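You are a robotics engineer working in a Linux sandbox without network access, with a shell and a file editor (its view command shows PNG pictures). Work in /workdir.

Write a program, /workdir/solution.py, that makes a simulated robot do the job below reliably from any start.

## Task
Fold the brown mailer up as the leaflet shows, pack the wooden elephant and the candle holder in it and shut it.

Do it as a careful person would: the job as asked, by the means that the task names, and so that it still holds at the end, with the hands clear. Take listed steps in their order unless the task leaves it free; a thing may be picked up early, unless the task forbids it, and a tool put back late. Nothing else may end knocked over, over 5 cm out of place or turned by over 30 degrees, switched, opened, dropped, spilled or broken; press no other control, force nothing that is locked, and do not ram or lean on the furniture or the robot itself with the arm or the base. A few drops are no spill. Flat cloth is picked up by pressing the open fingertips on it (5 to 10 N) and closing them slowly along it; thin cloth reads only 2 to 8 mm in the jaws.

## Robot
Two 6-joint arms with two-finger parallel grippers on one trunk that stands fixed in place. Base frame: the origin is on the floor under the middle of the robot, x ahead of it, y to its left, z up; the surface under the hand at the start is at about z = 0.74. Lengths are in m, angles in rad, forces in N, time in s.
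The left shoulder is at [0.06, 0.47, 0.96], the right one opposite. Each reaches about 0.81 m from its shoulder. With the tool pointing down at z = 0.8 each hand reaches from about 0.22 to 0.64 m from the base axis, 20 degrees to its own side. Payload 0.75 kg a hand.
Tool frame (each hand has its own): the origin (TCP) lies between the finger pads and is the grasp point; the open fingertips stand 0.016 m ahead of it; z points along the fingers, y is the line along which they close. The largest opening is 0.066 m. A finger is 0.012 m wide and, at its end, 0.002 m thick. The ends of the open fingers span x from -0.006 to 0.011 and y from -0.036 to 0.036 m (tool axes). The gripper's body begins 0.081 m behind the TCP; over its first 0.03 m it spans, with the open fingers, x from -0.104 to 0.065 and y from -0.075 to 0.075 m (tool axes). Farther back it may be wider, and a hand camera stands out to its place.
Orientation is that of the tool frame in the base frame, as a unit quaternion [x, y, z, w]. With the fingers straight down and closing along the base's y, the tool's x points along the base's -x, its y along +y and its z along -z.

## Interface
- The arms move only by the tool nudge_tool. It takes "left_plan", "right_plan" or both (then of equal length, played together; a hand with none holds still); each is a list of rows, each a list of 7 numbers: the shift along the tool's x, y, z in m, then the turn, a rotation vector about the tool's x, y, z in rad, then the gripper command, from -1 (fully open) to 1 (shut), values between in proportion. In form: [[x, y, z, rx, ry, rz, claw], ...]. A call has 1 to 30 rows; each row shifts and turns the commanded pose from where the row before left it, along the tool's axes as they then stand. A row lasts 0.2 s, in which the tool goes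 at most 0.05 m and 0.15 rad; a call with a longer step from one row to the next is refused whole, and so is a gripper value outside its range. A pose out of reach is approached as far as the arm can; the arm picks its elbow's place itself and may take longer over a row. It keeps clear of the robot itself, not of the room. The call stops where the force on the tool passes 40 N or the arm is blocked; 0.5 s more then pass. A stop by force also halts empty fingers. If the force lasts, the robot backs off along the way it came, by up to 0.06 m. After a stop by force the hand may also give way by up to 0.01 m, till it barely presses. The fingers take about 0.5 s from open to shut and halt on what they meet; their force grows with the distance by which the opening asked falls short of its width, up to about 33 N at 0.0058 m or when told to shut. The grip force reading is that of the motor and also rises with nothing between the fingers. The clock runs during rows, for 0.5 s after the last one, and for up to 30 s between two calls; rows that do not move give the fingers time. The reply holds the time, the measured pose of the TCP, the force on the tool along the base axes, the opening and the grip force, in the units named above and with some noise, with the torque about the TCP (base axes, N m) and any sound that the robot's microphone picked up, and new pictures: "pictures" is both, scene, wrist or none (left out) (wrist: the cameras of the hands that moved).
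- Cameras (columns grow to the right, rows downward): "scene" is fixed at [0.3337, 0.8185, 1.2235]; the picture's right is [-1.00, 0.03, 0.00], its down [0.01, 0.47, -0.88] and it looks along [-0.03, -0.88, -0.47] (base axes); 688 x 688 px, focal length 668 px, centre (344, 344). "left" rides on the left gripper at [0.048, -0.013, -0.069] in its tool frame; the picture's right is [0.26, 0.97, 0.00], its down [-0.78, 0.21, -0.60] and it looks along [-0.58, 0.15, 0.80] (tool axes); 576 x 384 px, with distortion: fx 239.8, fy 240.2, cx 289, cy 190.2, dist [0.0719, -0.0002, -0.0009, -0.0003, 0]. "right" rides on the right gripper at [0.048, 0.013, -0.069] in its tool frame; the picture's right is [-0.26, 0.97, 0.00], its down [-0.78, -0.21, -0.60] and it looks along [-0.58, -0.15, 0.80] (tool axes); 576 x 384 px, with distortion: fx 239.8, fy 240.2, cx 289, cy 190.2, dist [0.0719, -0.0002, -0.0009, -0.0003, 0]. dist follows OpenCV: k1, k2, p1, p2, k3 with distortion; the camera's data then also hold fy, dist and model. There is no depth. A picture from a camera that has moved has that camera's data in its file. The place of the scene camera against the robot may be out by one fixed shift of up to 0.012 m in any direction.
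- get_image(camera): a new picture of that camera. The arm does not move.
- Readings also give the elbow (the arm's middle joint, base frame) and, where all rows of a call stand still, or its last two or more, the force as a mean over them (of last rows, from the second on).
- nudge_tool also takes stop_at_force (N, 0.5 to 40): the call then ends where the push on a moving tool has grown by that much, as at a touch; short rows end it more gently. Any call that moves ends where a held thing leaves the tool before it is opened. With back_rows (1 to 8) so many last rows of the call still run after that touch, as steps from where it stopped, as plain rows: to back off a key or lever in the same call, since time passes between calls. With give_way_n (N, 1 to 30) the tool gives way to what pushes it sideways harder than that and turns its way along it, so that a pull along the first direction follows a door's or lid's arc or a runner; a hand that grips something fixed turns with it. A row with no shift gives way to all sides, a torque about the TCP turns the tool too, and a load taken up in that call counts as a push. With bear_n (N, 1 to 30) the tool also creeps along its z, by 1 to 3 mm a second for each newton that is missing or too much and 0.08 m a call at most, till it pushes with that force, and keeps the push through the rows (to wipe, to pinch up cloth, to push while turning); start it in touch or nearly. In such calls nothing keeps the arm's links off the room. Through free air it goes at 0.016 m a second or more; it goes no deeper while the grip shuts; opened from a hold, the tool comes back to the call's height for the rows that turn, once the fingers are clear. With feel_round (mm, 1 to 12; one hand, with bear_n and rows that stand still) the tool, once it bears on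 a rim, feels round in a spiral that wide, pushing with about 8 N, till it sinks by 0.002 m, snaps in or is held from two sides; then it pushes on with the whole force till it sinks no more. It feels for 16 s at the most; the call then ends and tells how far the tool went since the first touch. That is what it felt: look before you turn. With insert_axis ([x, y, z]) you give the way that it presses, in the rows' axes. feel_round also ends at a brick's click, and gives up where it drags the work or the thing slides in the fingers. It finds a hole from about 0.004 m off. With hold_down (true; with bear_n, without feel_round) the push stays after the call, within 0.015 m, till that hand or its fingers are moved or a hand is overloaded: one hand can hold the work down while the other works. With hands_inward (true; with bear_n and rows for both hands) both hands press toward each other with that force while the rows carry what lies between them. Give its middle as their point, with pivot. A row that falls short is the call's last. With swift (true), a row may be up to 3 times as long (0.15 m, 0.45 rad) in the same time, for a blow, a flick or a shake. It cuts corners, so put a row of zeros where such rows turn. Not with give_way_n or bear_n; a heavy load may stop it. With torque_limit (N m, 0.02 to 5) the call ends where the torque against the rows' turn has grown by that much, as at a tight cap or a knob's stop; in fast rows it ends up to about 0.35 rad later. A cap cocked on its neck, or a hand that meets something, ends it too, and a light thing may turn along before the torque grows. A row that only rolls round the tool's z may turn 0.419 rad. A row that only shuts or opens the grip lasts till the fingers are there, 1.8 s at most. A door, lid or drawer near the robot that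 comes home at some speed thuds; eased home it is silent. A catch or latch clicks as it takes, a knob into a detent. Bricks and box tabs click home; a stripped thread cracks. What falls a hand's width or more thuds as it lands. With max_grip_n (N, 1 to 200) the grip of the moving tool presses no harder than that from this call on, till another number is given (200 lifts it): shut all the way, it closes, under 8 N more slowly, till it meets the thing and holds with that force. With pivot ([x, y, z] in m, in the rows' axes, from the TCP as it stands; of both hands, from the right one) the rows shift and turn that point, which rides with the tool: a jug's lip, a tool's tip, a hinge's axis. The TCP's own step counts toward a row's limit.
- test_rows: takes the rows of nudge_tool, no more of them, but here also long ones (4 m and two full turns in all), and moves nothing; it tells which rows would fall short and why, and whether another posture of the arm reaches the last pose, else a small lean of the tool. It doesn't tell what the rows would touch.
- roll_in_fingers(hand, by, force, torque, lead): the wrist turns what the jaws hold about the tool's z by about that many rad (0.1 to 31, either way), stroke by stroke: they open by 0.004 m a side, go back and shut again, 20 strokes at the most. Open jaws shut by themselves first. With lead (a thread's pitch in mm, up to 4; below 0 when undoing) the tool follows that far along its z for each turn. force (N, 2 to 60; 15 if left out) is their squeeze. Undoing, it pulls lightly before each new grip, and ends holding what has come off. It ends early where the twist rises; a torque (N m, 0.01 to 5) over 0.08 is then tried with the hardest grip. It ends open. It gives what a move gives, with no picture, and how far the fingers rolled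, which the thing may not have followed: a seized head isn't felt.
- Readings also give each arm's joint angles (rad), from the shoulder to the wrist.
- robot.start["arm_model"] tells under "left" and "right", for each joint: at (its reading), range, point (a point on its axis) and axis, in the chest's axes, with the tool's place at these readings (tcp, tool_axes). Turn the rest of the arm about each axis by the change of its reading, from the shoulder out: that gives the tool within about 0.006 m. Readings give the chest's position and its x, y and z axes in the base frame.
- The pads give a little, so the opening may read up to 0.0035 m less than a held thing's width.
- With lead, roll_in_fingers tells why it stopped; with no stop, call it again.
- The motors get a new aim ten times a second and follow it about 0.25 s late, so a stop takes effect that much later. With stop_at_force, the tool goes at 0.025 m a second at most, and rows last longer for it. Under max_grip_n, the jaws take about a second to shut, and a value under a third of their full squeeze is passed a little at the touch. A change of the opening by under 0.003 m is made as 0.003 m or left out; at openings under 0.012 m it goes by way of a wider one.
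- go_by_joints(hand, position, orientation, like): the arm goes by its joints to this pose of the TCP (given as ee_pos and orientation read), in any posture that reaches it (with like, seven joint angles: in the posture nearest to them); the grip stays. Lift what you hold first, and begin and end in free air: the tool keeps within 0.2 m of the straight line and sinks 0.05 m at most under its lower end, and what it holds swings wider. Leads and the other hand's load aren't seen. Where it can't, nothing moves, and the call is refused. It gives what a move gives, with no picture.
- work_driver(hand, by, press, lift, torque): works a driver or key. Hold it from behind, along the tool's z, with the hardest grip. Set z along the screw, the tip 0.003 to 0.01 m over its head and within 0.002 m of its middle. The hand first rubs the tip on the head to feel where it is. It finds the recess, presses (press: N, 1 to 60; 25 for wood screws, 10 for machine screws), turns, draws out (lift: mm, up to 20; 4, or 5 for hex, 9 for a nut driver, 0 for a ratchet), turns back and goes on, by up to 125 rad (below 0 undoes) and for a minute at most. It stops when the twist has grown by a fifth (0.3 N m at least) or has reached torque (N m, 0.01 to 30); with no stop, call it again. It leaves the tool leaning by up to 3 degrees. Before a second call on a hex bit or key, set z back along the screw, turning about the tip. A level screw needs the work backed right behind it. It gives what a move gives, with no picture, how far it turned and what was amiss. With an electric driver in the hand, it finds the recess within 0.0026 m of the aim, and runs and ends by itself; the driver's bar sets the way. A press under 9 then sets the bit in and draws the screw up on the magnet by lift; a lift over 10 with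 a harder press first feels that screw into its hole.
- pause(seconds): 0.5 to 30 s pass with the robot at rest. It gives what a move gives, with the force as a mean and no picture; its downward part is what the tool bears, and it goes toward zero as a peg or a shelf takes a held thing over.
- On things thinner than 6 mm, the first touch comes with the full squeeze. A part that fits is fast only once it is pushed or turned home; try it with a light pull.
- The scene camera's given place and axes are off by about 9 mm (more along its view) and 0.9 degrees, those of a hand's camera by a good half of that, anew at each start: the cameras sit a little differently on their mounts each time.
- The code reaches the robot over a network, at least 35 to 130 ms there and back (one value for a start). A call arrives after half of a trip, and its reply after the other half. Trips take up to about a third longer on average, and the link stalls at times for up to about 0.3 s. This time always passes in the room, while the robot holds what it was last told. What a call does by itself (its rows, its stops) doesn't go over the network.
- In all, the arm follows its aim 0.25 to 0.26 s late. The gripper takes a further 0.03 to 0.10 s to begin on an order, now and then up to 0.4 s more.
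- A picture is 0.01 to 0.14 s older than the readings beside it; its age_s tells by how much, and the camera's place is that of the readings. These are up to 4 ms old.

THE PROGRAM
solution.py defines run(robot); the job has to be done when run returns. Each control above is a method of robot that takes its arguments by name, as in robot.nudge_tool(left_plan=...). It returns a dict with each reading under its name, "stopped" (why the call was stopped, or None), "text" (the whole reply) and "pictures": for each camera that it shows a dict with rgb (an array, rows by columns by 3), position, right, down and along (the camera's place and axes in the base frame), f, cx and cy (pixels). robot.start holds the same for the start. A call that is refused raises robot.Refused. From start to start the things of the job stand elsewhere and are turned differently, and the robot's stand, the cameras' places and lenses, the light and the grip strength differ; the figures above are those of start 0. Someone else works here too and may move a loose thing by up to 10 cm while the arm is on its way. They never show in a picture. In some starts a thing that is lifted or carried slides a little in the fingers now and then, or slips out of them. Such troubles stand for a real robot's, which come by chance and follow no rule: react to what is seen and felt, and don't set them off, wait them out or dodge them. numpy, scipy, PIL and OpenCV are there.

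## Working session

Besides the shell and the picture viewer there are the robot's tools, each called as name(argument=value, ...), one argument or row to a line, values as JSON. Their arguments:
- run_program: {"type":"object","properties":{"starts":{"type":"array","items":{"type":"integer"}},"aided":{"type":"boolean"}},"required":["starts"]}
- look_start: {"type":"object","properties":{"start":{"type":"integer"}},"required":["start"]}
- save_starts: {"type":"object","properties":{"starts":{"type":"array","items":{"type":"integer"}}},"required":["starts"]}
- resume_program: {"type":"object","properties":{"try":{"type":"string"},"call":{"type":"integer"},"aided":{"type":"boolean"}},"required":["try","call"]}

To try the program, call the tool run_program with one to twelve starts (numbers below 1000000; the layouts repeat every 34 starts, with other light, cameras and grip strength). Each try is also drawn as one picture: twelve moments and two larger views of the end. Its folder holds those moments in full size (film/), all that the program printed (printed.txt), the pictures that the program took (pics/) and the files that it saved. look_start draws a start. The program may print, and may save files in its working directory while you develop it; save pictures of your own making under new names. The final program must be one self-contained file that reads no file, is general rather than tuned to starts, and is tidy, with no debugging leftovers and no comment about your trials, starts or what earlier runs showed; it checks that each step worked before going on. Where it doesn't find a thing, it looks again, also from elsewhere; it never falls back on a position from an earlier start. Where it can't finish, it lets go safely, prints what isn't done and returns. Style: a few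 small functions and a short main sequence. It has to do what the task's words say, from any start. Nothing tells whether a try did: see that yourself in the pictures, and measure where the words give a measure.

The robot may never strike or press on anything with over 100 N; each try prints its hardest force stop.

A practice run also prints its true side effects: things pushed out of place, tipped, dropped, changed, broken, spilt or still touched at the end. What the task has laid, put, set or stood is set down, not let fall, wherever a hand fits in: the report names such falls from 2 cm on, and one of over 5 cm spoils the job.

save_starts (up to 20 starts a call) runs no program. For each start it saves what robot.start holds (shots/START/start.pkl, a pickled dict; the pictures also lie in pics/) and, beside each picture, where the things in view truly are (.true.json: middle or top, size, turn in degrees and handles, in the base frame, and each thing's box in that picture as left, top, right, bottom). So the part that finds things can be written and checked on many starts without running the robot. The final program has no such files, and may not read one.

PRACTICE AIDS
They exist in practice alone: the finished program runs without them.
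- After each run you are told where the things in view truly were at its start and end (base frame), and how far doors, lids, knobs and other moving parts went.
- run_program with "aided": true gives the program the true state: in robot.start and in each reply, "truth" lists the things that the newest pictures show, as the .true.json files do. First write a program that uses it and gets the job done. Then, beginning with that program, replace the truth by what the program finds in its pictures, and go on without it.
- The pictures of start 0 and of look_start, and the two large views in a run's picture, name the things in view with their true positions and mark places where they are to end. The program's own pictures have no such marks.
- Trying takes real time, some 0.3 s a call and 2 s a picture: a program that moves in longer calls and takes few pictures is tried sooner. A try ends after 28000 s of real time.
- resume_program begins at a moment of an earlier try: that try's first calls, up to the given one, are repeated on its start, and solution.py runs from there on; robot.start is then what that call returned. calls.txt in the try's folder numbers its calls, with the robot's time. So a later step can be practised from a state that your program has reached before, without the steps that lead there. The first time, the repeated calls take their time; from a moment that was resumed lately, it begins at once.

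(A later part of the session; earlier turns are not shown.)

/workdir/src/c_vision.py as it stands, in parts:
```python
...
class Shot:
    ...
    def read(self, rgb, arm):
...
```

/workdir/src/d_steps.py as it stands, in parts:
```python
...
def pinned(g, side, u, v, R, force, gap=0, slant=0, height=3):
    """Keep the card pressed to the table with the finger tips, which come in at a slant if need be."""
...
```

```bash
cd /workdir && cat src/d_steps.py
```

```text
# ---------------------------------------------------------------- holding the mailer

def down(force):
    return 0, 0, -force


def bear_down(g, sides, way, force):
    """Bring hands down along way(side, w, force), feel at what height the card stops them, and press on it there."""
    descent = (50, 0), (20, 0), (10, 0), (5, 0), (2, 0), (0, 2), (0, 5)
    g.move({side: [way(side, *at) for at in descent] for side in sides}, hold=3)
    met = {side: g.lag(side)[2] for side in sides}
    if max(met.values()) > 12:
        raise Blocked('something is in the way of the fingers')
    g.move({side: [way(side, met[side] + 6 * (1 - t), force * t) for t in (0.5, 0.7, 0.85, 1)] for side in sides})
    return met


@contextmanager
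def pinned(g, side, u, v, R, force, gap=0, slant=0, height=3):
    """Keep the card pressed to the table with the finger tips, which come in at a slant if need be."""
    def way(_, w, force=0):
        return g.way(side, (u, v + slant * max(0, w - 8) / 77, height + w), R, gap, push=down(force))

    g.travel(side, way(side, 85))
    met = bear_down(g, [side], way, force)[side]
    yield
    g.go(side, *[way(side, w) for w in (met, met + 8, 30, 85)])
    g.park(side)


def drag(g, goal, spots):
    """Press each hand on its spot (u, v and lean), and drag the blank under them to that pose."""
    def way(side, w, force=0):
        u, v, R = spots[side]
        return g.way(side, (u, v, 3 + w), rz(-side * g.box[2]) @ R, push=down(force))

    for side in spots:
        g.travel(side, way(side, 85))
    met = bear_down(g, spots, way, 11)
    start, run, ways = g.box, goal - g.box, {side: [g.arm[side].way] for side in spots}
    count = int(np.ceil(max(np.linalg.norm(run[:2]) / 0.008, abs(run[2]) / 0.05, 1)))
    for t in np.arange(1, count + 1) / count:
        g.box = start + run * t
        for side, steps in ways.items():
            step = way(side, met[side], 11)
            pull = step.p - steps[-1].p
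            steps.append(step._replace(push=step.push + 6 * pull / max(0.002, np.linalg.norm(pull))))
    g.move(ways)
    g.move({side: [way(side, w, 4), way(side, w), way(side, w + 6), way(side, 85)] for side, w in met.items()})
    g.park(*spots)


def back_stage(g):
    """0 while the back wall lies flat, 1 while it leans, 2 once it stands."""
    return np.searchsorted([15, 60], g.fold[BACK])


def draw_out(g):
    """Drag the mailer out from under the robot's platform, with one hand in its middle."""
    u, tilt = ((110, 5), (45, 5), (-5, -8))[back_stage(g)]
    drag(g, g.box + [0.06, 0, 0], {LEFT if g.box[1] > 0 else RIGHT: (u, 0, lean(-180, tilt))})


def slide(g, x):
    """Drag the blank toward x by spots that its walls leave free, as far as these stay clear of the platform."""
    def u_at(side, ahead):
        return (1000 * (ahead - g.box[0]) + v * side * np.sin(g.box[2])) / np.cos(g.box[2])

    least, most, v, tilt = ((40, 100, 118, 14), (35, 35, 120, 14), (-5, 20, 190, 35))[back_stage(g)]
    us = {side: min(np.clip(u_at(side, 0.3), least, most), u_at(side, 0.41)) for side in NAME}
    if any(u < u_at(side, 0.26) for side, u in us.items()):
        return draw_out(g)
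    goal = [max(x, 0.275 - min(us.values()) / 1000), 0, 0]
    drag(g, goal, {side: (u, v, lean(-90, tilt)) for side, u in us.items()})


def lies_at(g, x, slack=1):
    return np.all(np.abs(g.box - [x, 0, 0]) < slack * np.array([0.01, 0.015, 0.08]))


def place(g, x):
    """See to it that the blank lies square at x before the robot."""
    ensure(g, 'slide the blank into place', lambda: lies_at(g, x), lambda: slide(g, x))


def take_front(g, side, v, w, x):
    """Take the front wall in one hand, stand it upright, bring the mailer to x and press it on the table there."""
    def way(w, gap=0, u=-59, force=0):
        return g.way(side, (u, v, w), lean(-90, 8, 180), gap, push=down(force))

    let_go(g)
    slope, reach = np.clip(g.fold[FRONT], 35, 90), w - 6
    gap, u, back = (26, -59, 25) if slope > 80 else (OPEN, -59 - (61 + reach) / 2 * cos(slope), 0)
    ensure(g, 'draw the mailer out', lambda: way(w, gap, u).p[0] - gap / 2000 > 0.205, lambda: draw_out(g))
    g.travel(side, way(110, gap, u - back))
    if slope > 80:
        g.go(side, way(70, gap, u), way(w, gap, u))
        g.go(side, way(w, 0, -60), step=5, hold=5)
    else:  # a leaning wall comes square in the jaws if they lift it a little and then shut softly
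        g.go(side, way(70, gap, u), way(reach * sin(slope), gap, u))
        g.go(side, way(reach * sin(slope), (61 - reach) * cos(slope) + 7, u), hold=3)
        g.go(side, way(w, 14, -72), step=3, hold=2)
        g.go(side, way(w + 4, 14, -72), step=3)
        g.grip(side, 0, hold=7, max_grip_n=9)
        g.grip(side, 0, hold=3, max_grip_n=200)
    g.holder, g.fold[FRONT] = side, 90
    if not 1 < g.opening(side) < 8:
        raise Blocked('the front wall is not in the fingers')
    g.box = np.array([x, 0, 0])
    g.go(side, way(w + 4 * (slope < 80)), way(w), way(w - 4), way(w - 8), step=10, turn=0.05, hold=2)
    met = w - 8 + g.lag(side)[2]  # the wall may have crept between the fingers
    g.go(side, way(met + 2, force=6), way(met, force=9))
    look(g, {FRONT: 88})


def hold_front(g, side, v=60, w=30, x=0.385):
    """See to it that this hand holds the front wall square in its jaws, with the mailer at x."""
    for _ in range(3):
        if g.holder == side and lies_at(g, x, 3) and g.opening(side) < 3.3:
            return
        if side * g.box[2] > 0.2:  # this wrist does not turn so far
            take_front(g, -side, v, w, x)
        take_front(g, side, v, w, x)


def let_go(g):
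    side = g.holder
    if side:
        held, latched = g.arm[side].way, bool(g.locked)
        gap, back = (23, 0) if latched else (OPEN, -13)
        ways = [((0, 0, 0), 0), ((back / 2, 0, 0), min(gap, 33)), ((back, 0, 0), gap), ((back, 0, 0), gap),
                ((back, 0, 0), gap), ((back, 0, 50), gap), ((-25, 0, 90), gap)]
        g.go(side, *[g.shifted(side, held, by, gap) for by, gap in ways])
        g.park(side)
        g.holder = 0
        look(g, {FRONT: 90 if latched else 53})


def centre(g, x, slack):
    """Free both hands, with the mailer standing near x before the robot."""
    let_go(g)
    if not lies_at(g, x, slack):
        hold_front(g, LEFT if g.box[2] < 0 else RIGHT, 28, 25, x)
        let_go(g)


def withdraw(g):
    """Bring both hands out of whatever they are in, the working one first."""
    for side in sorted(NAME, key=lambda s: s == g.holder):
        if np.abs(g.arm[side].q[:3] - PARKED).max() > 0.06:
            way = g.arm[side].way._replace(push=np.zeros(3))
            opened = way._replace(gap=min(OPEN, max(way.gap, g.opening(side)) + 10))
            clear = opened._replace(p=way.p - 0.08 * way.R[:, 2])
            for ways in ((way, opened, opened, opened), (clear,), (clear._replace(p=clear.p + 0.04 * UP),)):
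                with suppress(Blocked):
                    g.go(side, *ways, step=15, max_grip_n=200)
            with suppress(Blocked):
                g.park(side)
    g.holder = 0


# ---------------------------------------------------------------- front and back walls

def prise(g, u, hinge, width, top, force):
    """Lift a flat flap on the left by its edge, with the pad of one finger, till it stays a little raised."""
    def way(r, w, push=(0, 0, 0)):
        return g.way(LEFT, (u, hinge + r, w), lean(-90, 8, -90), OPEN, 1, push)

    def arc(a):
        r = width - np.interp(a, [15, 50], [1, 3])
        along, across = np.array([0, cos(a), sin(a)]), np.array([0, -sin(a), cos(a)])
        push = 1.5 * min(a / 25, 1) * across - force * np.interp(a, [20, 45], [1, 0.7]) * along
        return way(r * cos(a), r * sin(a), push)

    g.travel(LEFT, way(width + 15, 70))
    g.braced(LEFT, *[way(width + 10, w) for w in (20, 8, 0)], way(width + 6, -1, down(2)), way(width + 2, -1, down(2)),
             *[way(width - 1, -1, (0, -f, -3)) for f in (2, force / 2, force)])
    g.braced(LEFT, *map(arc, np.r_[np.arange(0, 24, 1.5), np.linspace(25, top, (top - 22) // 3)]))
    g.braced(LEFT, way(width + 12, width * sin(top)), way(width + 15, 80))
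    g.park(LEFT)


def prise_wing(g):
    place(g, 0.255)
    with pinned(g, RIGHT, 185, 50, lean(-90, 35), 18):
        prise(g, 190, 82, 51, 45, 8.5)


def prise_ear(g):
    place(g, 0.378)
    with pinned(g, RIGHT, -18, 16, lean(-99, 11, 82), 17, slant=20):
        prise(g, -88, 90, 54, 50, 7)


def under_lid(g, angle, v, tilt, lift=0, gap=OPEN, r=121):
    """The left hand astride the lid's edge, one finger behind it, with the back wall at that angle."""
    Q = ry(-rad(angle))
    return g.way(LEFT, [59, 0, 0] + Q @ [r, v, lift], Q @ lean(-90, tilt, -90), gap, 1)


def raise_back(g):
    """Slip a finger under the raised wing and the lid, and swing the back wall up by them."""
    def arc(v, *angles):
        return [under_lid(g, a, v, np.interp(a, [0, 10, 30, 50, 90], [60, 68, 88, 100, 110])) for a in angles]

    if g.fold[BACK] < 8:
        ensure_fold(g, 'lift a wing', lambda: prise_wing(g), 12, {part(LEFT, WING): 20})
    place(g, 0.255)
    with pinned(g, RIGHT, -28, 40, lean(-180, 2), 17):
        g.travel(LEFT, under_lid(g, 0, 160, 60, 80), -1)
        entry = (160, 50), (152, 12), (148, 4), (135, 3), (105, 3)
        g.go(LEFT, *[under_lid(g, 0, v, 60, w) for v, w in entry], under_lid(g, 1, 92, 60, 1), step=12)
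        g.go(LEFT, *arc(92, 3, 6, 10, 15, 20, 30, 40, 48, 35, 20, 12), *arc(70, 12, *range(20, 91, 10), 97))
        g.wait(5)
        g.go(LEFT, *arc(70, 85, 70, 55, 45), under_lid(g, 45, 210, 95))
        g.park(LEFT)


def crease_back(g):
    """Bend the back wall far over, so that it springs back to upright."""
    def way(a, v=66, off=4):
        r, heading, tilt, roll = (np.interp(a, [45, 90, 150], x) for x in
                                  ((115, 95, 58), (-105, -128, -130), (80, 80, 45), (-22, 0, -35)))
        return g.way(LEFT, on_panel({BACK: a}, BACK, (59 + r, v, -off)), lean(heading, tilt, roll))

    place(g, 0.315)
    start = g.fold[BACK]
    with pinned(g, RIGHT, -10, 155, lean(-90, 42), 19, OPEN):
        g.travel(LEFT, way(start, 190, 20), -1)
        g.go(LEFT, way(start, 66, 20), *map(way, np.arange(170, start, -10)[::-1]))
        g.wait(6)
        g.go(LEFT, *map(way, range(150, 74, -15)), way(75, 190))
        g.park(LEFT)


def raise_front(g):
    """Lift the front wall a little by its raised ear, then get a finger under it and swing it up."""
    def by_ear(a, v, w, gap=44):
        Q = ry(rad(a))
        return g.way(LEFT, [-59, 0, 1.5] + Q @ [-38, v, w], Q @ lean(-90, 47, -90) @ ry(rad(-0.3 * a)), gap, 1)

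    def under(a, v=78, lift=0):
        R = lean(*(np.interp(a, [10, 60], x) for x in ((-90, -63), (57, 60), (-90, -71))))
        return g.way(LEFT, (-59 - 46 * cos(a) - 6 * sin(a), v, 1 + 46 * sin(a) + lift), R, OPEN, 1)

    if g.fold[FRONT] < 12:
        ensure_fold(g, 'lift an ear', lambda: prise_ear(g), 12, {part(LEFT, FRONT_EAR): 22})
    place(g, 0.378)
    with pinned(g, RIGHT, -18, 16, lean(-99, 11, 82), 17, slant=20):
        g.travel(LEFT, by_ear(0, 170, 70), -1)
        if g.fold[FRONT] < 12:
            g.go(LEFT, by_ear(0, 165, 12), by_ear(0, 155, 3), by_ear(0, 125, 3), by_ear(0, 110, 5), step=12)
            g.go(LEFT, *[by_ear(0, 101, 9, gap) for gap in (44, 36, 28, 20, 12, 4, 0)], hold=3)
            g.go(LEFT, *[by_ear(a, 101, 9, 0) for a in range(4, 41, 4)])
            g.wait(2)
            g.go(LEFT, *[by_ear(a, 101, 9, 0) for a in (35, 28, 22)], by_ear(20, 103, 6, 20), by_ear(20, 150, 35, 30))
        g.go(LEFT, under(0, 165, 20), under(0, 150, 7), under(0, 105, 6), under(0, 90, 5), under(0, 78, 5), step=12)
        g.go(LEFT, *map(under, (10, 18, *range(25, 106, 10))))
        g.wait(4)
        g.go(LEFT, *map(under, (90, 70, 55, 45)), under(45, 170, 30))
        g.park(LEFT)


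# ---------------------------------------------------------------- ears and side walls

def fold_ear(g, side, kind):
    """Bend an ear far in with the shut fingers, so that it springs back to square."""
    hold_front(g, -side)
    if kind == BACK_EAR:
        wall, u, bend, top, sweep, give = BACK, 87, -1, 165, (-45, 158), 15
        stance = (-112, -60), (45, 55), (150, 91)
    else:
        wall, u, bend, top, sweep, give = FRONT, -81, 1, 148, (-18, 158), 0
        stance = (-68, -103), (50, 51), (-27, -119)
    ear = part(LEFT, kind)

    def way(a, r=38):
        fold = {wall: g.fold[wall] - np.interp(a, [95, 150], [0, give]), ear: a}
        return g.way(side, on_panel(fold, ear, (u, 90 + r, -4)), lean(*(np.interp(a, sweep, x) for x in stance)))

    start = np.clip(g.fold[part(side, kind)], -26, 0) - 19
    g.travel(side, g.shifted(side, way(start, 80), (0, 0, 60)), bend)
    g.go(side, way(start, 50), way(start), *map(way, np.r_[0:101:10, np.linspace(110, top, 5)]))
    g.wait(5)
    g.go(side, *map(way, (140, 120, 100, 85, 70)), g.shifted(side, way(70), (0, 70, 60)))
    g.park(side)


def square_back(g):
    """Push the back wall upright again, and pinch the raised wing flat."""
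    def way(a, v=72, lift=0, gap=OPEN):
        return under_lid(g, a, v, np.interp(a, [50, 90], [90, 112]), lift, gap)

    hold_front(g, RIGHT)
    start = g.fold[BACK]
    g.travel(LEFT, way(start, 190, -10), -1)
    g.go(LEFT, way(start, 72, -10), *map(way, np.linspace(start + 5, 96, 3)))
    g.go(LEFT, *[way(96, 86, -2, gap) for gap in (66, 50, 35, 20, 8, 0)], hold=8)
    g.go(LEFT, way(92, 86, -2, 20), way(88, 86, -2, 50), way(84, 86, -6), under_lid(g, 84, 210, 92, -30))
    g.park(LEFT)


def nudge_back(g):
    """Push the lid from behind till the back wall is upright: while that leans, its ears hold a side wall up."""
    def way(a, v=70):
        return under_lid(g, a, v, 98, r=150)

    start = min(g.fold[BACK], 87) - 13
    g.travel(LEFT, way(start, 190), -1)
    g.go(LEFT, way(start), way(84), way(90), way(95), step=10, hold=5)
    g.go(LEFT, way(78), way(78, 190))
    g.park(LEFT)


def beside(g, side, v, w, tilt, gap=OPEN, swing=0, u=-10, push=(0, 0, 0)):
    """The outer finger's tip at (v, w), the jaws across the side wall and swung aside from the lid."""
    return g.way(side, (u, v, w), lean(-90, tilt, -90) @ ry(-rad(swing)), gap, 1, push)


def raise_side(g, side):
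    """Lift the mailer to get a finger under the side strip, swing that up, and crease it at the wall's top."""
    def up(a):
        return beside(g, side, 93.3 + 102 * cos(a) + 2 * sin(a), 1 + 102 * sin(a), np.interp(a, [0, 50], [57, 70]))

    def over(a):
        return beside(g, side, 94 - 38 * sin(a), 66 + 38 * cos(a), np.interp(a, [0, 115], [70, 40]),
                      swing=np.interp(a, [40, 110], [0, 20]))

    hold_front(g, -side)
    held = g.arm[-side].way
    g.travel(side, beside(g, side, 250, 60, 57))
    g.go(-side, g.shifted(-side, held, (0, 0, 22)))
    g.go(side, *[beside(g, side, v, w, 57) for v, w in ((245, 14), (235, 6), (215, 5), (195, 5))], step=12)
    g.go(-side, g.shifted(-side, held, (0, 0, 0)), held, step=8)
< truncated lines 337-374 >
...-------------------------------- the things to pack

ASIDE = np.array([0.38, 0.45])  # where a thing waits, on its own side of the table
NEAREST_GRIP = 0.24             # the least x at which the open fingers stay clear of the platform


def over_spot(spot, w, heading, gap, tilt=-10, force=0, slant=0):
    """The finger tips w over a place on the table, the jaws across the heading; slant leans the hand forward."""
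    R = ry(rad(slant)) @ lean(heading, tilt)
    return Way(np.r_[spot, TABLE + w / 1000] - R @ [0.002, 0, 0.016], R, gap, -force * UP)


def meets_platform(way):
    return (way.p + HAND_CORNERS @ way.R.T)[:, 0].min() < PLATFORM_EDGE + 0.02


def lower(g, side, *ways):
    g.go(side, *ways)
    if np.linalg.norm(g.lag(side)) > 7:
        raise Blocked('something is in the way')


def make_room(g, side, spot):
    """Drag the thing out under the finger tips if the platform or the box leaves them no room; gives its place."""
    def way(at, w, force=0):
        return over_spot(at, w, heading * side, 10, tilt, force)

    if spot[0] < NEAREST_GRIP:
        goal, heading, tilt = spot + [0.04, 0], -155, 8
    elif g.locked and abs(spot[1]) < 0.27:
        goal, heading, tilt = np.array([spot[0], 0.32 * side]), -180, -10
    else:
        return spot
    g.travel(side, way(spot, 130))
    lower(g, side, way(spot, 40), way(spot, 24))
    g.go(side, way(spot, 14, 2), way(spot, 14, 4), way(goal, 14, 4), step=7)
    g.go(side, way(goal, 22), way(goal, 130))
    g.park(side)
    return goal


def hover(g, side, thing, spot, axis):
    """Look at the thing from just above until it lies as last seen; gives its place and the heading to grip it by."""
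    def along(near):
        return near + long * ((axis - near + 90) % 180 - 90)

    long = thing.size[0] > thing.size[1]
    heading = along(-40 * side)
    g.travel(side, over_spot(spot, 90, heading, OPEN))
    for _ in range(5):
        heading = along(heading)
        g.go(side, over_spot(spot, 90, heading, OPEN), hold=2)
        seen = sight(shoot(g, side), thing)
        if seen is None or seen[0][0] < NEAREST_GRIP - 0.005:
            raise Blocked(f'the {thing.name} is no longer there')
        moved, (spot, axis) = np.linalg.norm(seen[0] - spot), seen
        if moved < 0.004 and (not long or abs(sin(axis - heading)) < 0.12):
            break
    return spot, heading


def grasp(g, side, thing, *ways):
    lower(g, side, *ways)
    g.grip(side, 0, hold=5, max_grip_n=15)
    if not thing.grip[0] < g.opening(side) < thing.grip[1]:
        raise Blocked(f'the {thing.name} is not in the fingers')


def set_down(g, side, way):
    g.go(side, g.shifted(side, way, (0, 0, 8)), way, step=15)
    g.grip(side, OPEN, max_grip_n=200)
    g.go(side, g.shifted(side, way, (0, 0, 86), OPEN))
    g.park(side)


def carry_aside(g, side):
    """Carry what the hand has just gripped, close over the table, out of the way of the folding."""
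    held = g.arm[side].way
    g.go(side, g.shifted(side, held, (0, 0, 8)))
    set_down(g, side, held._replace(p=np.r_[ASIDE * [1, side], held.p[2]]))


def pick(g, thing, spot, axis):
    """Grip the thing, after fetching it from beside the platform if need be; gives the hand, place and heading."""
    side = LEFT if spot[1] > 0 else RIGHT
    spot, heading = hover(g, side, thing, make_room(g, side, spot), axis)
    if meets_platform(over_spot(spot, 0, heading, OPEN)):
        grasp(g, side, thing, *[over_spot(spot, w, heading, OPEN, 0, slant=8) for w in (70, 30, 20, 14, 8)])
        carry_aside(g, side)
        spot, heading = hover(g, side, thing, ASIDE * [1, side], heading)
    grasp(g, side, thing, *[over_spot(spot, w, heading, OPEN) for w in (30, 20, 14, 9, 4)])
    return side, spot, heading


def set_aside(g, thing, seen):
    carry_aside(g, pick(g, thing, *seen)[0])


def pack(g, thing):
    """Carry the thing, low as long as may be, to its place in the mailer; take it back if that is not free."""
    def way(u, w, gap=0, v=None):
        return g.way(side, (u, v or side * thing.berth, w), lean(-180, -10), gap)

    centre(g, 0.385, 2)
    seen = search(g, thing)
    if is_inside(g, seen[0]):
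        return
    side, spot, heading = pick(g, thing, *seen)
    loose, square = g.opening(side) + 8, np.degrees(g.box[2]) - 180 * side
    clear = g.way(side, (-25, 300, 0), np.eye(3)).p[:2]  # the hand has turned before it comes nearer than this
    path = [over_spot(spot + (clear - spot) * t, 25, heading + (square - heading) * t, 0) for t in np.linspace(0, 1, 4)]
    path += [way(-25, 30, v=220), way(-25, 85, v=170)]
    g.go(side, *path)
    if g.opening(side) < 10:
        raise Blocked(f'the {thing.name} has slipped out')
    try:
        lower(g, side, way(-10, 85), way(-5, 70), way(-3, 48))
        lower(g, side, way(0, 20), way(0, 13), way(0, 7))
    except Blocked:
        g.go(side, way(-10, 85), *path[::-1])
        set_down(g, side, over_spot(spot, 4, heading, 0))
        raise
    g.grip(side, loose, max_grip_n=200)
    g.go(side, way(-8, 60, loose), way(-25, 120, loose))
    g.park(side)


# ---------------------------------------------------------------- the lid

def fold_wing(g, side):
    """Push a wing in, low down where the lid does not give, and nip it against the lid."""
    def jaws(u, v, gap, push=(0, 0, 0)):
        return g.way(side, (u, v, 95), lean(-90, 78), gap, -1, push)

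    def arc(a):
        u, force = 59 - 28 * sin(a) + 2.5 * cos(a), np.interp(a, [0, 20, 80, 110], [0, 4, 3, 0])
        return jaws(u, 82 + 28 * cos(a) + 2.5 * sin(a), np.interp(a, [30, 70], [0, 1]) * max(0, 72 - u),
                    (-force * cos(a), -force * sin(a), 0))

    hold_front(g, -side, 28, 25, 0.36)
    g.travel(side, jaws(78, 180, 0), -1)
    g.go(side, arc(-35), arc(0))
    g.braced(side, *map(arc, (10, 20, *range(30, 121, 15))), jaws(34, 54, 38), step=6)
    g.go(side, jaws(47, 54, 14), step=3, hold=3)
    g.wait(5)
    g.go(side, jaws(34, 56, 36), jaws(32, 90, 38), jaws(32, 160, 38))
    g.park(side)


def fold_tuck(g):
    """Pinch the tuck flap and bend it. It is left short of square, so that it will press on the front wall."""
    def way(a, gap=0, back=0):
        Q, t = folded({BACK: 90, LID: g.fold[LID], TUCK: a})[TUCK]
        along = -np.array([cos(55), sin(55), 0])
        R = np.column_stack([np.cross(-UP, along), -UP, along])
        return g.way(LEFT, Q @ ([248.6, 45, 0] - along * back) + t, Q @ R, gap)

    hold_front(g, RIGHT, 28, 25, 0.36)
    start = g.fold[TUCK]
    g.travel(LEFT, way(start, 43, 70), -1)
    g.go(LEFT, way(start, 43, 20), way(start, 43))
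    g.grip(LEFT, 0)
    g.go(LEFT, *map(way, np.linspace(start, 115, 10)[1:]))
    g.wait(2)
    g.go(LEFT, way(105), way(90), way(70), way(66, 26), way(66, 26), way(66, 26, 70))
    g.park(LEFT)


def reopen(g):
    """Swing a lid that has missed far back, from under its tuck flap, with the front wall held from the side."""
    def wall(off, gap=18, force=0):
        return g.way(RIGHT, (-60, 35 + off * sin(52), 48 + off * cos(52)), lean(-90, 52), gap, push=down(force))

    def way(a, v=50, off=5):
        return g.way(LEFT, on_panel({**g.fold, LID: a}, TUCK, (264, v, off)), lean(-90, 75))

    start = g.fold[LID]
    g.travel(LEFT, way(start, 170, 12), -1)
    g.go(LEFT, way(start, 50, 12), way(start), way(start - 15), step=15)
    g.travel(RIGHT, wall(120))
    g.go(RIGHT, wall(30), wall(0), step=12)
    g.grip(RIGHT, 0)
    if not 1 < g.opening(RIGHT) < 8:
        raise Blocked('the front wall is not in the fingers')
    g.go(RIGHT, wall(0, 0, 8))
    g.go(LEFT, *map(way, np.linspace(start - 20, -35, 8)))
    g.wait(5)
    g.go(LEFT, way(-10), way(10), way(25), way(25, 170))
    g.go(RIGHT, wall(0, 0), wall(0), hold=3)
    g.go(RIGHT, wall(120))
    g.park(LEFT, RIGHT)


@contextmanager
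def backed(g):
    """Keep the mailer from sliding away, with the right hand's shut fingers behind its back wall."""
    ways = [g.way(RIGHT, at, lean(-118, 52)) for at in ((85, 135, 100), (80, 60, 65), (72, 33, 46), (65, 27, 40))]
    g.travel(RIGHT, ways[0], 1)
    g.go(RIGHT, *ways[1:])
    yield
    g.go(RIGHT, *ways[-2::-1])
    g.park(RIGHT)


def on_lid(g, lid, back=44, tilt=10, gap=OPEN, force=0, shift=(0, 0, 0)):
    """The far finger's tip on the lid, that much back from its edge."""
    at = on_panel({BACK: 90, LID: lid}, LID, (234.6 - back, 22, -1.5)) + shift
    return g.way(LEFT, at, ry(-rad(tilt)) @ lean(-90, 30), gap, 1, down(force), (8.5, 0, 16))


def tuck_in(g, bend):
    """Bring the lid down with one finger while the other holds the tuck flap bent in, past the front wall."""
    def astride(lid, tuck, back, ahead, force=5, spare=0, off=0):
        fold = {BACK: 90, LID: lid, TUCK: tuck}
        span = on_panel(fold, LID, (234.6 - back, 0, -1.5)) - on_panel(fold, TUCK, (234.6 + ahead, 0, -1.5))
        tilt, gap = np.degrees(np.arctan2(span[2], span[0])), np.linalg.norm(span)
        shift = span / gap * spare / 2 + ([0, 0.6, 0] - ry(-rad(tilt)) @ lean(-90, 30)[:, 2]) * off
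        return on_lid(g, lid, back, tilt, min(OPEN, gap + spare), force, shift)

    first = g.fold[LID], 90, 24 + 0.6 * max(0, g.fold[LID]), 42
    g.travel(LEFT, astride(*first, 0, 16, 65), 1)
    g.go(LEFT, astride(*first, 0, 16, 40), astride(*first, 3, 16), astride(*first, 3))
    g.go(LEFT, astride(15, 103, 32, 42), astride(30, 115, 42, 40), astride(45, bend, 44, 36), step=8, hold=3)
    g.go(LEFT, *[astride(lid, bend, 44, 36, 4) for lid in (53, 61, 69)], step=4, hold=3)
    if g.lag(LEFT)[2] > 3:
        g.go(LEFT, astride(55, bend, 44, 36, 0), astride(40, 115, 40, 40, 0, 16), astride(10, 90, 24, 42, 0, 16, 65))
        raise Blocked('the tuck flap has landed on the front wall')
    g.go(LEFT, astride(71, 118, 44, 28, 4), astride(73, 112, 44, 22, 4), step=4)
    g.go(LEFT, on_lid(g, 75, 44, 11, 52, 4), on_lid(g, 77, force=5), step=2)


def shut(g, bend):
    """Tuck the lid in, unless it is in already, and press it down; tells if it was felt to go home."""
    let_go(g)
    outside = g.fold[LID] + g.fold[TUCK] < 155
    if outside:
        ensure(g, 'open the lid again', lambda: g.fold[LID] < 15, lambda: reopen(g), {LID: 0, TUCK: 55})
        centre(g, 0.36, 0.7)
    with backed(g):
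        if outside:
            tuck_in(g, bend)
        else:
            g.travel(LEFT, on_lid(g, g.fold[LID], shift=70 * UP), 1)
            g.go(LEFT, on_lid(g, g.fold[LID]))
        g.go(LEFT, on_lid(g, 82, force=8), on_lid(g, 90, force=10), step=8)
        g.wait(6)
        home = g.lag(LEFT)[2] < 2
        g.go(LEFT, on_lid(g, 90), on_lid(g, 90, shift=70 * UP))
        g.park(LEFT)
    return home


# ---------------------------------------------------------------- the job

def ensure(g, what, done, action, expected=None):
    """Do the action, and look whether the hinges have moved as expected, until it has worked."""
    for _ in range(5):
        if done():
            return
        try:
            action()
        except Blocked as trouble:
            print(f'{what}: {trouble}')
            withdraw(g)
        look(g, expected)
    if not done():
        raise Unfinished(what)


def ensure_fold(g, what, action, least, expected):
    hinge = next(iter(expected))
    ensure(g, what, lambda: g.fold[hinge] >= least, action, expected)


def clear_table(g):
    def aside():
        seen[:] = search(g, thing)
        return abs(seen[0][1]) > 0.39

    seen = []
    for thing in THINGS:
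        ensure(g, f'set the {thing.name} aside', aside, lambda: set_aside(g, thing, seen))


def raise_front_and_back(g):
    ensure_fold(g, 'raise the back wall', lambda: raise_back(g), 35, {BACK: 47, part(LEFT, WING): 20})
    ensure_fold(g, 'crease the back wall', lambda: crease_back(g), 78,
                {BACK: 88, part(LEFT, BACK_EAR): -22, part(RIGHT, BACK_EAR): -22})
    ensure_fold(g, 'raise the front wall', lambda: raise_front(g), 42, {FRONT: 53, part(LEFT, FRONT_EAR): 25})


def turn_ear_in(g, side, kind):
    ear = part(side, kind)
    ensure_fold(g, f'fold the {ear} in', lambda: fold_ear(g, side, kind), 78, {ear: 92, BACK: 70})


def fold_ears(g):
    for side in RIGHT, LEFT:
        for kind in BACK_EAR, FRONT_EAR:
            turn_ear_in(g, side, kind)
    ensure_fold(g, 'stand the back wall upright', lambda: square_back(g), 84, {BACK: 88, part(LEFT, WING): 0})


def fold_side(g, side):
    """A side wall is done once it has been pressed home, both its tabs have clicked and it stays upright."""
    def lift():
        hold_front(g, -side)
        if g.fold[outer] < 15:  # an ear that has sprung out again would hold the wall down
            fit_expected(g, g.box, g.fold, {part(side, FRONT_EAR): 85})
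            turn_ear_in(g, side, FRONT_EAR)
        raise_side(g, side)

    def latch():
        nonlocal pressed
        roll_side(g, side)
        pressed = True

    outer, top, inner = (part(side, kind) for kind in (OUTER, TOP, INNER))
    clicks, pressed = g.clicks, False
    ensure_fold(g, f'raise the {outer}', lift, 35, {outer: 50, top: 55})
    ensure(g, f'latch the {inner}', lambda: pressed and g.clicks >= clicks + 2 and g.fold[outer] > 70,
           latch, {outer: 90, top: 87, inner: 93})
    g.locked.update({FRONT: 89.5, BACK: 89.5, outer: 89.5, top: 88, inner: 92,
                     part(side, FRONT_EAR): 90, part(side, BACK_EAR): 90})
    g.fold.update(g.locked)


def fold_sides(g):
    for side in NAME:
        fold_side(g, side)


def pack_things(g):
    for thing in THINGS:
        g.shots = []
        ensure(g, f'pack the {thing.name}', lambda: is_packed(g, thing), lambda: pack(g, thing))


def fold_lid_flaps(g):
    ensure_fold(g, 'fold the right wing', lambda: fold_wing(g, RIGHT), 82, {part(RIGHT, WING): 90})
    ensure_fold(g, 'fold the tuck flap', lambda: fold_tuck(g), 50, {TUCK: 62, LID: 0})
    ensure_fold(g, 'fold the left wing', lambda: fold_wing(g, LEFT), 82, {part(LEFT, WING): 90})


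def close_lid(g):
    """The lid is shut once it has been felt to go home and is seen to stay down."""
    def press():
        nonlocal home
        home = shut(g, next(bends))

    home, bends = False, iter(range(124, 149, 5))
    ensure(g, 'shut the lid', lambda: home and g.fold[LID] > 82, press, {LID: 90, TUCK: 88})


STAGES = (('find the mailer', survey),
          ('clear the table', clear_table),
          ('raise the front and back walls', raise_front_and_back),
          ('fold the ears in', fold_ears),
          ('fold the side walls', fold_sides),
          ('pack the things', pack_things),
          ('fold the flaps of the lid', fold_lid_flaps),
          ('shut the lid', close_lid))


def run(robot):
    g = Rig(robot)
    for i, (_, stage) in enumerate(STAGES):
        try:
            stage(g)
        except (Unfinished, Blocked, robot.Refused) as trouble:
            withdraw(g)
            print(f'Stopped ({trouble}). Not done:', '; '.join(what for what, _ in STAGES[i:]))
            return
    print('The mailer is folded, packed and shut.')
```

```bash
cd /workdir && python - <<'P'
import re
s=open('src/d_steps.py').read()
s=s.replace("def pinned(g, side, u, v, R, force, gap=0, slant=0, height=3):","def pinned(g, side, u, v, R, force, gap=0, slant=0):")
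s=s.replace("(u, v + slant * max(0, w - 8) / 77, height + w)","(u, v + slant * max(0, w - 8) / 77, 3 + w)")
s=s.replace("iter(range(124, 149, 5))","iter(range(125, 150, 5))")
open('src/d_steps.py','w').write(s)
P
grep -n "height" src/d_steps.py; cat src/a_rig.py src/b_model.py src/c_vision.py src/d_steps.py > solution.py; awk 'length>120{print FILENAME": "FNR}' solution.py; python -m pyflakes solution.py 2>&1 | head; python dev/dry2.py full 5 2>&1 | tail -15; python dev/drypick.py 2>&1 | tail -8
```

```text
10:    """Bring hands down along way(side, w, force), feel at what height the card stops them, and press on it there."""
python3.13: No module named pyflakes
square_back 1099 l.limit5- (11, 5)
raise_side 1139 l.hands (19, 5)
roll_side 1161 l.hands (13, 5)
roll_side 1163 l.hands (11, 5)
roll_side 1165 l.hands (19, 5)
roll_side 1166 l.hands (19, 5)
roll_side 1167 l.hands (19, 5)
roll_side 1168 l.hands (19, 5)
raise_side 1139 r.hands (19, 5)
roll_side 1161 r.hands (13, 5)
roll_side 1163 r.hands (11, 5)
roll_side 1165 r.hands (19, 5)
roll_side 1166 r.hands (19, 5)
roll_side 1167 r.hands (19, 5)
roll_side 1168 r.hands (19, 5)
make_room 1210 r.finger/plat (1, ('candle', False, 0.21, -0.35, -88))
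make_room 1210 l.finger/plat (5, ('wooden', False, 0.21, 0.34, -125))
lower 1192 l.finger/plat (7, ('wooden', False, 0.21, 0.34, -125))
make_room 1208 l.limit6- (11, ('wooden', False, 0.22, 0.48, 73))
lower 1192 l.limit6- (8, ('wooden', False, 0.22, 0.48, 73))
make_room 1210 l.limit6- (7, ('wooden', False, 0.22, 0.48, 73))
make_room 1211 l.limit6- (9, ('wooden', False, 0.22, 0.48, 73))
make_room 1212 l.limit6- (12, ('wooden', False, 0.22, 0.48, 73))
```

```bash
cd /workdir && cat src/a_rig.py
```

```text
"""Fold the mailer, pack the elephant and the candle holder, and shut it.

Places on the mailer are in its own frame, in mm: the origin lies under the middle of its floor, u points to the
lid, v to the left, w up. Hinge angles are in degrees from flat. A side is 1 (left) or -1 (right); every move is
written for the left hand and mirrored for the right.
"""
import re
from collections import namedtuple
from contextlib import contextmanager, suppress
from copy import copy
from statistics import median_low

import cv2
import numpy as np
from scipy.ndimage import map_coordinates
from scipy.spatial import ConvexHull
from scipy.spatial.transform import Rotation

LEFT, RIGHT = 1, -1
NAME = {LEFT: 'left', RIGHT: 'right'}
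TABLE, PLATFORM_EDGE = 0.74, 0.175
UP = np.array([0, 0, 1.])
OPEN = 66
rad = np.radians


class Blocked(Exception):
    """A move was stopped, or lies out of reach."""


class Unfinished(Exception):
    """A step of the job has failed for good."""


# ---------------------------------------------------------------- geometry

def cos(degrees):
    return np.cos(rad(degrees))


def sin(degrees):
    return np.sin(rad(degrees))


def ry(a):
    c, s = np.cos(a), np.sin(a)
    return np.array([[c, 0, s], [0, 1, 0], [-s, 0, c]])


def rz(a):
    c, s = np.cos(a), np.sin(a)
    return np.array([[c, -s, 0], [s, c, 0], [0, 0, 1]])


def turn_by(vector):
    return cv2.Rodrigues(np.asarray(vector, float))[0]


def turn_of(R):
    return Rotation.from_matrix(R).as_rotvec()


def wrap(a):
    return (a + np.pi) % (2 * np.pi) - np.pi


def lean(heading, tilt, roll=0):
    """The tool pointing down, its tip swung by tilt toward the heading; at roll 0 the jaws close across that."""
    return rz(rad(heading)) @ ry(np.pi - rad(tilt)) @ rz(rad(roll))


# ---------------------------------------------------------------- the arms

UPPER_ARM, ELBOW_BEND, FOREARM, HAND = 0.30585, 0.196, 0.3, 0.2
JOINT_RANGE = np.array([[-3.054, 3.054], [-1.815, 1.221], [0.035, 3.106],
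                        [-3.054, 3.054], [-1.832, 2.199], [-3.054, 3.054]])
JOINT_STIFFNESS = np.array([100, 265, 265, 40, 70, 25.])
PARKED = np.array([0.55, -0.3, 1.95])
HAND_CORNERS = np.array([(x, y * side, z) for x, y, z in ((-115, 22, -125), (-22, 77, -95), (30, 77, -95))
                         for side in NAME]) / 1000

Way = namedtuple('Way', 'p R gap push')  # tool place (m), tool axes, opening (mm), force to exert (N)


def shoulder(side):
    return np.array([0.06, 0.47 * side, 0.96])


def chain(side, q):
    """Tool place, tool axes, and a point and an axis of each joint."""
    turret = rz(-side * q[0])
    elbow = shoulder(side) + turret @ ry(q[1] + ELBOW_BEND) @ UP * UPPER_ARM
    forearm = turret @ ry(q[1] + q[2])
    wrist = elbow + forearm @ UP * FOREARM
    fork = forearm @ rz(-side * q[3])
    R = fork @ ry(q[4]) @ rz(-side * q[5])
    points = [shoulder(side), shoulder(side), elbow, elbow, wrist, wrist]
    axes = [-side * UP, turret[:, 1], turret[:, 1], -side * forearm[:, 2], fork[:, 1], -side * R[:, 2]]
    return wrist + R @ UP * HAND, R, np.array(points), np.array(axes)


def tool_pose(side, q):
    return chain(side, q)[:2]


def true_pose(side, q, seat):
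    """The tool's pose on an arm whose shoulder is shifted and turned by seat."""
    (p, R), Q = tool_pose(side, q), turn_by(seat[3:])
    return shoulder(side) + seat[:3] + Q @ (p - shoulder(side)), Q @ R


def jacobian(side, q):
    p, _, points, axes = chain(side, q)
    return np.c_[np.cross(axes, p - points), axes].T


def postures(side, p, R):
    """Both sets of joint angles for a tool pose: the wrist bent one way, and the other."""
    w = p - R[:, 2] * HAND - shoulder(side)
    c = (w @ w - UPPER_ARM ** 2 - FOREARM ** 2) / (2 * UPPER_ARM * FOREARM)
    if abs(c) > 1:
        raise Blocked('out of reach')
    bend, heading = np.arccos(c), np.arctan2(w[1], w[0])
    upper = np.arctan2(np.hypot(w[0], w[1]), w[2]) - np.arctan2(FOREARM * np.sin(bend), UPPER_ARM + FOREARM * c)
    arm = [-side * heading, upper - ELBOW_BEND, bend + ELBOW_BEND]
    M = (rz(heading) @ ry(upper + bend)).T @ R
    a, b = -side * np.arctan2(M[1, 2], M[0, 2]), -side * np.arctan2(M[2, 1], -M[2, 0])
    pitch = np.arccos(np.clip(M[2, 2], -1, 1))
    return np.r_[arm, a, pitch, b], np.r_[arm, wrap(a + np.pi), -pitch, wrap(b + np.pi)]


def follow(side, p, R, start):
    """Joint angles for a pose, near those given; the lean gives a little where the wrist is stretched straight."""
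    exact = min(postures(side, p, R), key=lambda q: np.abs(q - start).sum())
    if abs(exact[4]) > 0.3 and abs(exact[3] - start[3]) < 0.6:
        return exact
    q, weight = np.r_[exact[:3], start[3:]], np.array([50, 50, 50, 1, 1, 1.])
    for _ in range(25):
        at, axes = tool_pose(side, q)
        J = jacobian(side, q) * weight[:, None]
        A, b = J.T @ J + 1e-3 * np.eye(6), J.T @ (np.r_[p - at, turn_of(R @ axes.T)] * weight)
        stay = max(0, 0.3 - abs(q[4])) ** 2
        A[3, 3] += stay
        b[3] += stay * (start[3] - q[3])
        change = np.linalg.solve(A, b)
        size = np.abs(change).max()
        if size < 1e-5:
            break
        q = q + change * min(1, 0.4 / size)
    return q


def posture(side, p, R, bend):
    """Joint angles for a pose, with the wrist bent as asked (1, -1) or else as little turned as can be."""
    both = postures(side, p, R)
    if bend:
        return both[bend < 0]
    q = min(both, key=lambda q: abs(q[3]) + 0.7 * abs(q[5]))
    if abs(q[4]) > 0.3:
        return q
    return follow(side, p, R, np.r_[q[:3], 0, q[4] * np.cos(q[3]), wrap(q[3] + q[5])])


def joint_lead(q):
    """How far each joint's command has to lead it, against weight and friction, running down and running up."""
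    _, R, _, axes = chain(RIGHT, q)
    hang = np.cross(UP, R[:, 2])
    fore = 3.7 * np.sin(q[1] + q[2])
    upper = 5.2 * np.sin(q[1] + ELBOW_BEND) + fore
    sag = np.array([0, 3.7 * upper, 1.8 * fore, 5.5 * hang @ axes[3], 5 * hang @ axes[4], 0])
    rub = np.array([2.8, 3 * abs(upper), 2.4 * abs(fore), 3.2, 3.5, 3.2])
    return (-sag - rub) / 1000, (rub - sag) / 1000


class Arm:
    """Where one arm is meant to be, and the commands that bring its soft joints there."""

    def __init__(self, side, reply):
        self.side, self.name = side, NAME[side]
        self.offset = np.zeros(6)  # true joint angles less the read ones
        self.seat = np.zeros(6)    # shift and turn of the shoulder on the trunk
        self.mount = np.zeros(6)   # shift and turn of the camera on the hand
        self.tints = []            # the table's redness in each picture of that camera
        self.surpluses = []        # and how much more yellow than red it is
        self.gap = OPEN
        self.settle(reply)

    def read_pose(self, reply):
        return np.array(reply[self.name + '_ee_pos']), Rotation.from_quat(reply[self.name + '_orientation']).as_matrix()

    def read_joints(self, reply):
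        return follow(self.side, *self.read_pose(reply), np.delete(reply[self.name + '_joint angles'], 2))

    def rebase(self, reply):
        """After a stop, the robot counts its rows from the pose that it reads."""
        q = self.read_joints(reply)
        self.told = self.read_pose(reply)
        p, R = tool_pose(self.side, q + np.mean(joint_lead(q), 0))
        self.bias = p - self.told[0], R @ self.told[1].T

    def settle(self, reply):
        """Take the arm's present place for its aim."""
        self.rebase(reply)
        self.q = self.read_joints(reply) + self.offset
        self.lead = np.mean(joint_lead(self.q), 0)
        self.way = self.here()

    def here(self):
        return Way(*true_pose(self.side, self.q, self.seat), self.gap, np.zeros(3))

    def unseated(self, p, R):
        """A true pose as the arm would have it if its shoulder sat where it should."""
        Q = turn_by(-self.seat[3:])
        return shoulder(self.side) + Q @ (p - self.seat[:3] - shoulder(self.side)), Q @ R

    def posture(self, way, bend):
        return posture(self.side, *self.unseated(way.p, way.R), bend)

    def errors(self):
        return np.r_[self.offset, self.seat, self.mount]

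    def recalibrate(self, errors):
        self.q = self.q + errors[:6] - self.offset
        self.offset, self.seat, self.mount = errors.reshape(3, 6)
        self.way = self.here()

    def command(self, q, push):
        """The joint command that brings the arm on to q and makes it push."""
        low, high = joint_lead(q)
        run = q - self.q
        self.lead = self.lead + np.clip(np.where(run > 0, high, low) - self.lead, -8 * abs(run), 8 * abs(run))
        self.q = q
        return q - self.offset + self.lead + jacobian(self.side, q)[:3].T @ push / JOINT_STIFFNESS

    def aim(self):
        return (*tool_pose(self.side, self.command(self.q, self.way.push)), self.gap)

    def rows_needed(self, way, step, turn):
        far, round_ = np.linalg.norm(way.p - self.way.p), np.linalg.norm(turn_of(self.way.R.T @ way.R))
        return int(np.ceil(max(1, far * 1000 / step, round_ / turn) - 1e-6))

    def aims(self, way, count):
        """The commanded poses along a straight line to the way."""
        old, aims = self.way, []
        turn = turn_of(old.R.T @ way.R)
        for t in np.arange(1, count + 1) / count:
            q = follow(self.side, *self.unseated(old.p + t * (way.p - old.p), old.R @ turn_by(t * turn)), self.q)
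            beyond = q - np.clip(q, *(JOINT_RANGE + [0.025, -0.025]).T + self.offset)
            if np.any(np.abs(beyond) > [0, 0, 0, 0, 0, 0.15]):  # the tool may do with a little less roll
                raise Blocked(f'a joint of the {self.name} arm is at its end')
            command = self.command(q - beyond, old.push + t * (way.push - old.push))
            aims.append((*tool_pose(self.side, command), old.gap + t * (way.gap - old.gap)))
        self.way = way
        return aims

    def row(self, p, R, gap):
        at, axes = self.told
        shift, turn = axes.T @ (p - self.bias[0] - at), turn_of(axes.T @ self.bias[1].T @ R)
        share = min(1, 0.0495 / (np.linalg.norm(shift) + 1e-9), 0.149 / (np.linalg.norm(turn) + 1e-9))
        self.told, self.gap = (at + axes @ shift * share, axes @ turn_by(turn * share)), gap
        return [*(shift * share).tolist(), *(turn * share).tolist(), float(np.clip(1 - 2 * gap / OPEN, -1, 1))]


class Rig:
    """Both arms, and what is known of the mailer: its pose (x, y, yaw) and its hinge angles."""

    def __init__(self, robot):
        self.robot, self.reply = robot, robot.start
        self.arm = {side: Arm(side, robot.start) for side in NAME}
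        self.box, self.fold = np.zeros(3), dict.fromkeys(list(PANELS)[1:], 0.)
        self.locked = {}  # the hinges that latched walls hold fast
        self.shots = []   # the newest pictures of it
        self.holder = 0   # the side whose hand holds the front wall
        self.clicks = 0   # clicks heard

    def call(self, tool, **arguments):
        reply = getattr(self.robot, tool)(**arguments)
        self.reply = {**self.reply, **reply}
        self.clicks += sum(line.count('click') for line in re.findall('heard:.*', reply['text']))
        return reply.get('stopped') or ''

    def wait(self, seconds):
        self.call('pause', seconds=seconds)

    def opening(self, side):
        return self.reply[NAME[side] + '_grip_width'] * 1000

    def lag(self, side):
        """How far (mm) the tool has stayed from its aim, along u, v and w."""
        arm = self.arm[side]
        miss = true_pose(side, arm.read_joints(self.reply) + arm.offset, arm.seat)[0] - arm.way.p
        return 1000 * miss @ rz(self.box[2]) * [1, side, 1]

    def way(self, side, at, R, gap=0, finger=0, push=(0, 0, 0), tip=(2, 0, 16)):
        """The way that puts the tool's tip, or that of one finger (1, -1), at a place on the mailer."""
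        mirror = np.diag([1, side, 1])
        frame = rz(self.box[2]) @ mirror
        tcp = np.array(at, float) - R @ (np.array(tip, float) + [0, finger * gap / 2, 0])
        origin = np.r_[self.box[:2], TABLE]
        return Way(origin + frame @ tcp / 1000, frame @ R @ mirror, gap, frame @ np.array(push, float))

    def shifted(self, side, way, by, gap=None, push=(0, 0, 0)):
        frame = rz(self.box[2]) @ np.diag([1, side, 1])
        return Way(way.p + frame @ by / 1000, way.R, way.gap if gap is None else gap, frame @ push)

    def go(self, side, *ways, **options):
        self.move({side: ways}, **options)

    def braced(self, side, *ways, **options):
        """Push along the ways while the other hand, which holds the mailer, pushes back."""
        hold = self.arm[-side].way
        back = [hold._replace(push=hold.push * UP - 0.7 * way.push * [1, 1, 0]) for way in ways]
        self.move({side: ways, -side: back}, **options)

    def move(self, ways, step=30, turn=0.1, hold=1, **options):
        """Lead each hand through its ways, at most step (mm) and turn (rad) a row, and rest for hold rows."""
        aims = {side: [] for side in ways}
        arms = {side: copy(arm) for side, arm in self.arm.items()}
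        for targets in zip(*ways.values()):
            count = max(arms[side].rows_needed(way, step, turn) for side, way in zip(ways, targets))
            for side, way in zip(ways, targets):
                aims[side] += arms[side].aims(way, count)
        self.arm = arms
        self.play({side: poses + poses[-1:] * hold for side, poses in aims.items()}, **options)

    def play(self, aims, **options):
        while any(aims.values()):
            left = len(next(iter(aims.values())))
            plans = {NAME[s] + '_plan': [self.arm[s].row(*aim) for aim in poses[:30]] for s, poses in aims.items()}
            why, done = self.call('nudge_tool', **plans, **options), 30
            if 'left the tool' in why:
                row = re.search(r'row (\d+)', why)
                done = int(row.group(1)) - 1 if row else done
                for side, arm in self.arm.items():
                    aims.setdefault(side, [arm.aim()] * left)
                    arm.rebase(self.reply)
            elif why:
                self.halt(why)
            aims = {side: poses[done:] for side, poses in aims.items()}

    def halt(self, why):
        for arm in self.arm.values():
            arm.settle(self.reply)
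        raise Blocked(why)

    def jump(self, side, q, splits=3):
        """Go by the joints, through free air."""
        arm = self.arm[side]
        before = arm.q, arm.lead
        command = arm.command(q, np.zeros(3))
        p, R = tool_pose(side, command)
        try:
            why = self.call('go_by_joints', hand=arm.name, position=p.tolist(), like=np.insert(command, 2, 0).tolist(),
                            orientation=Rotation.from_matrix(R).as_quat().tolist())
        except self.robot.Refused as refusal:
            arm.q, arm.lead = before
            if not splits:
                raise Blocked(str(refusal))
            self.jump(side, (arm.q + q) / 2, splits - 1)
            return self.jump(side, q, splits - 1)
        arm.told, arm.bias = (p, R), (np.zeros(3), np.eye(3))
        arm.way = arm.here()
        if why:
            self.halt(why)

    def park(self, *sides):
        for side in sides:
            if np.abs(self.arm[side].q[:3] - PARKED).max() > 0.06:
                self.jump(side, np.r_[PARKED, self.arm[side].q[3:]])

    def travel(self, side, way, bend=0):
        """Go to a way over the parking place, where the wrist has room to turn."""
        q = self.arm[side].posture(way, bend)
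        self.park(side)
        if np.abs(q[3:] - self.arm[side].q[3:]).max() > 0.3:
            self.jump(side, np.r_[PARKED, q[3:]])
        self.jump(side, q)
        self.grip(side, way.gap, hold=1)

    def grip(self, side, gap, hold=4, **options):
        if gap != self.arm[side].gap or options:
            self.go(side, self.arm[side].way._replace(gap=gap), hold=hold, **options)
```

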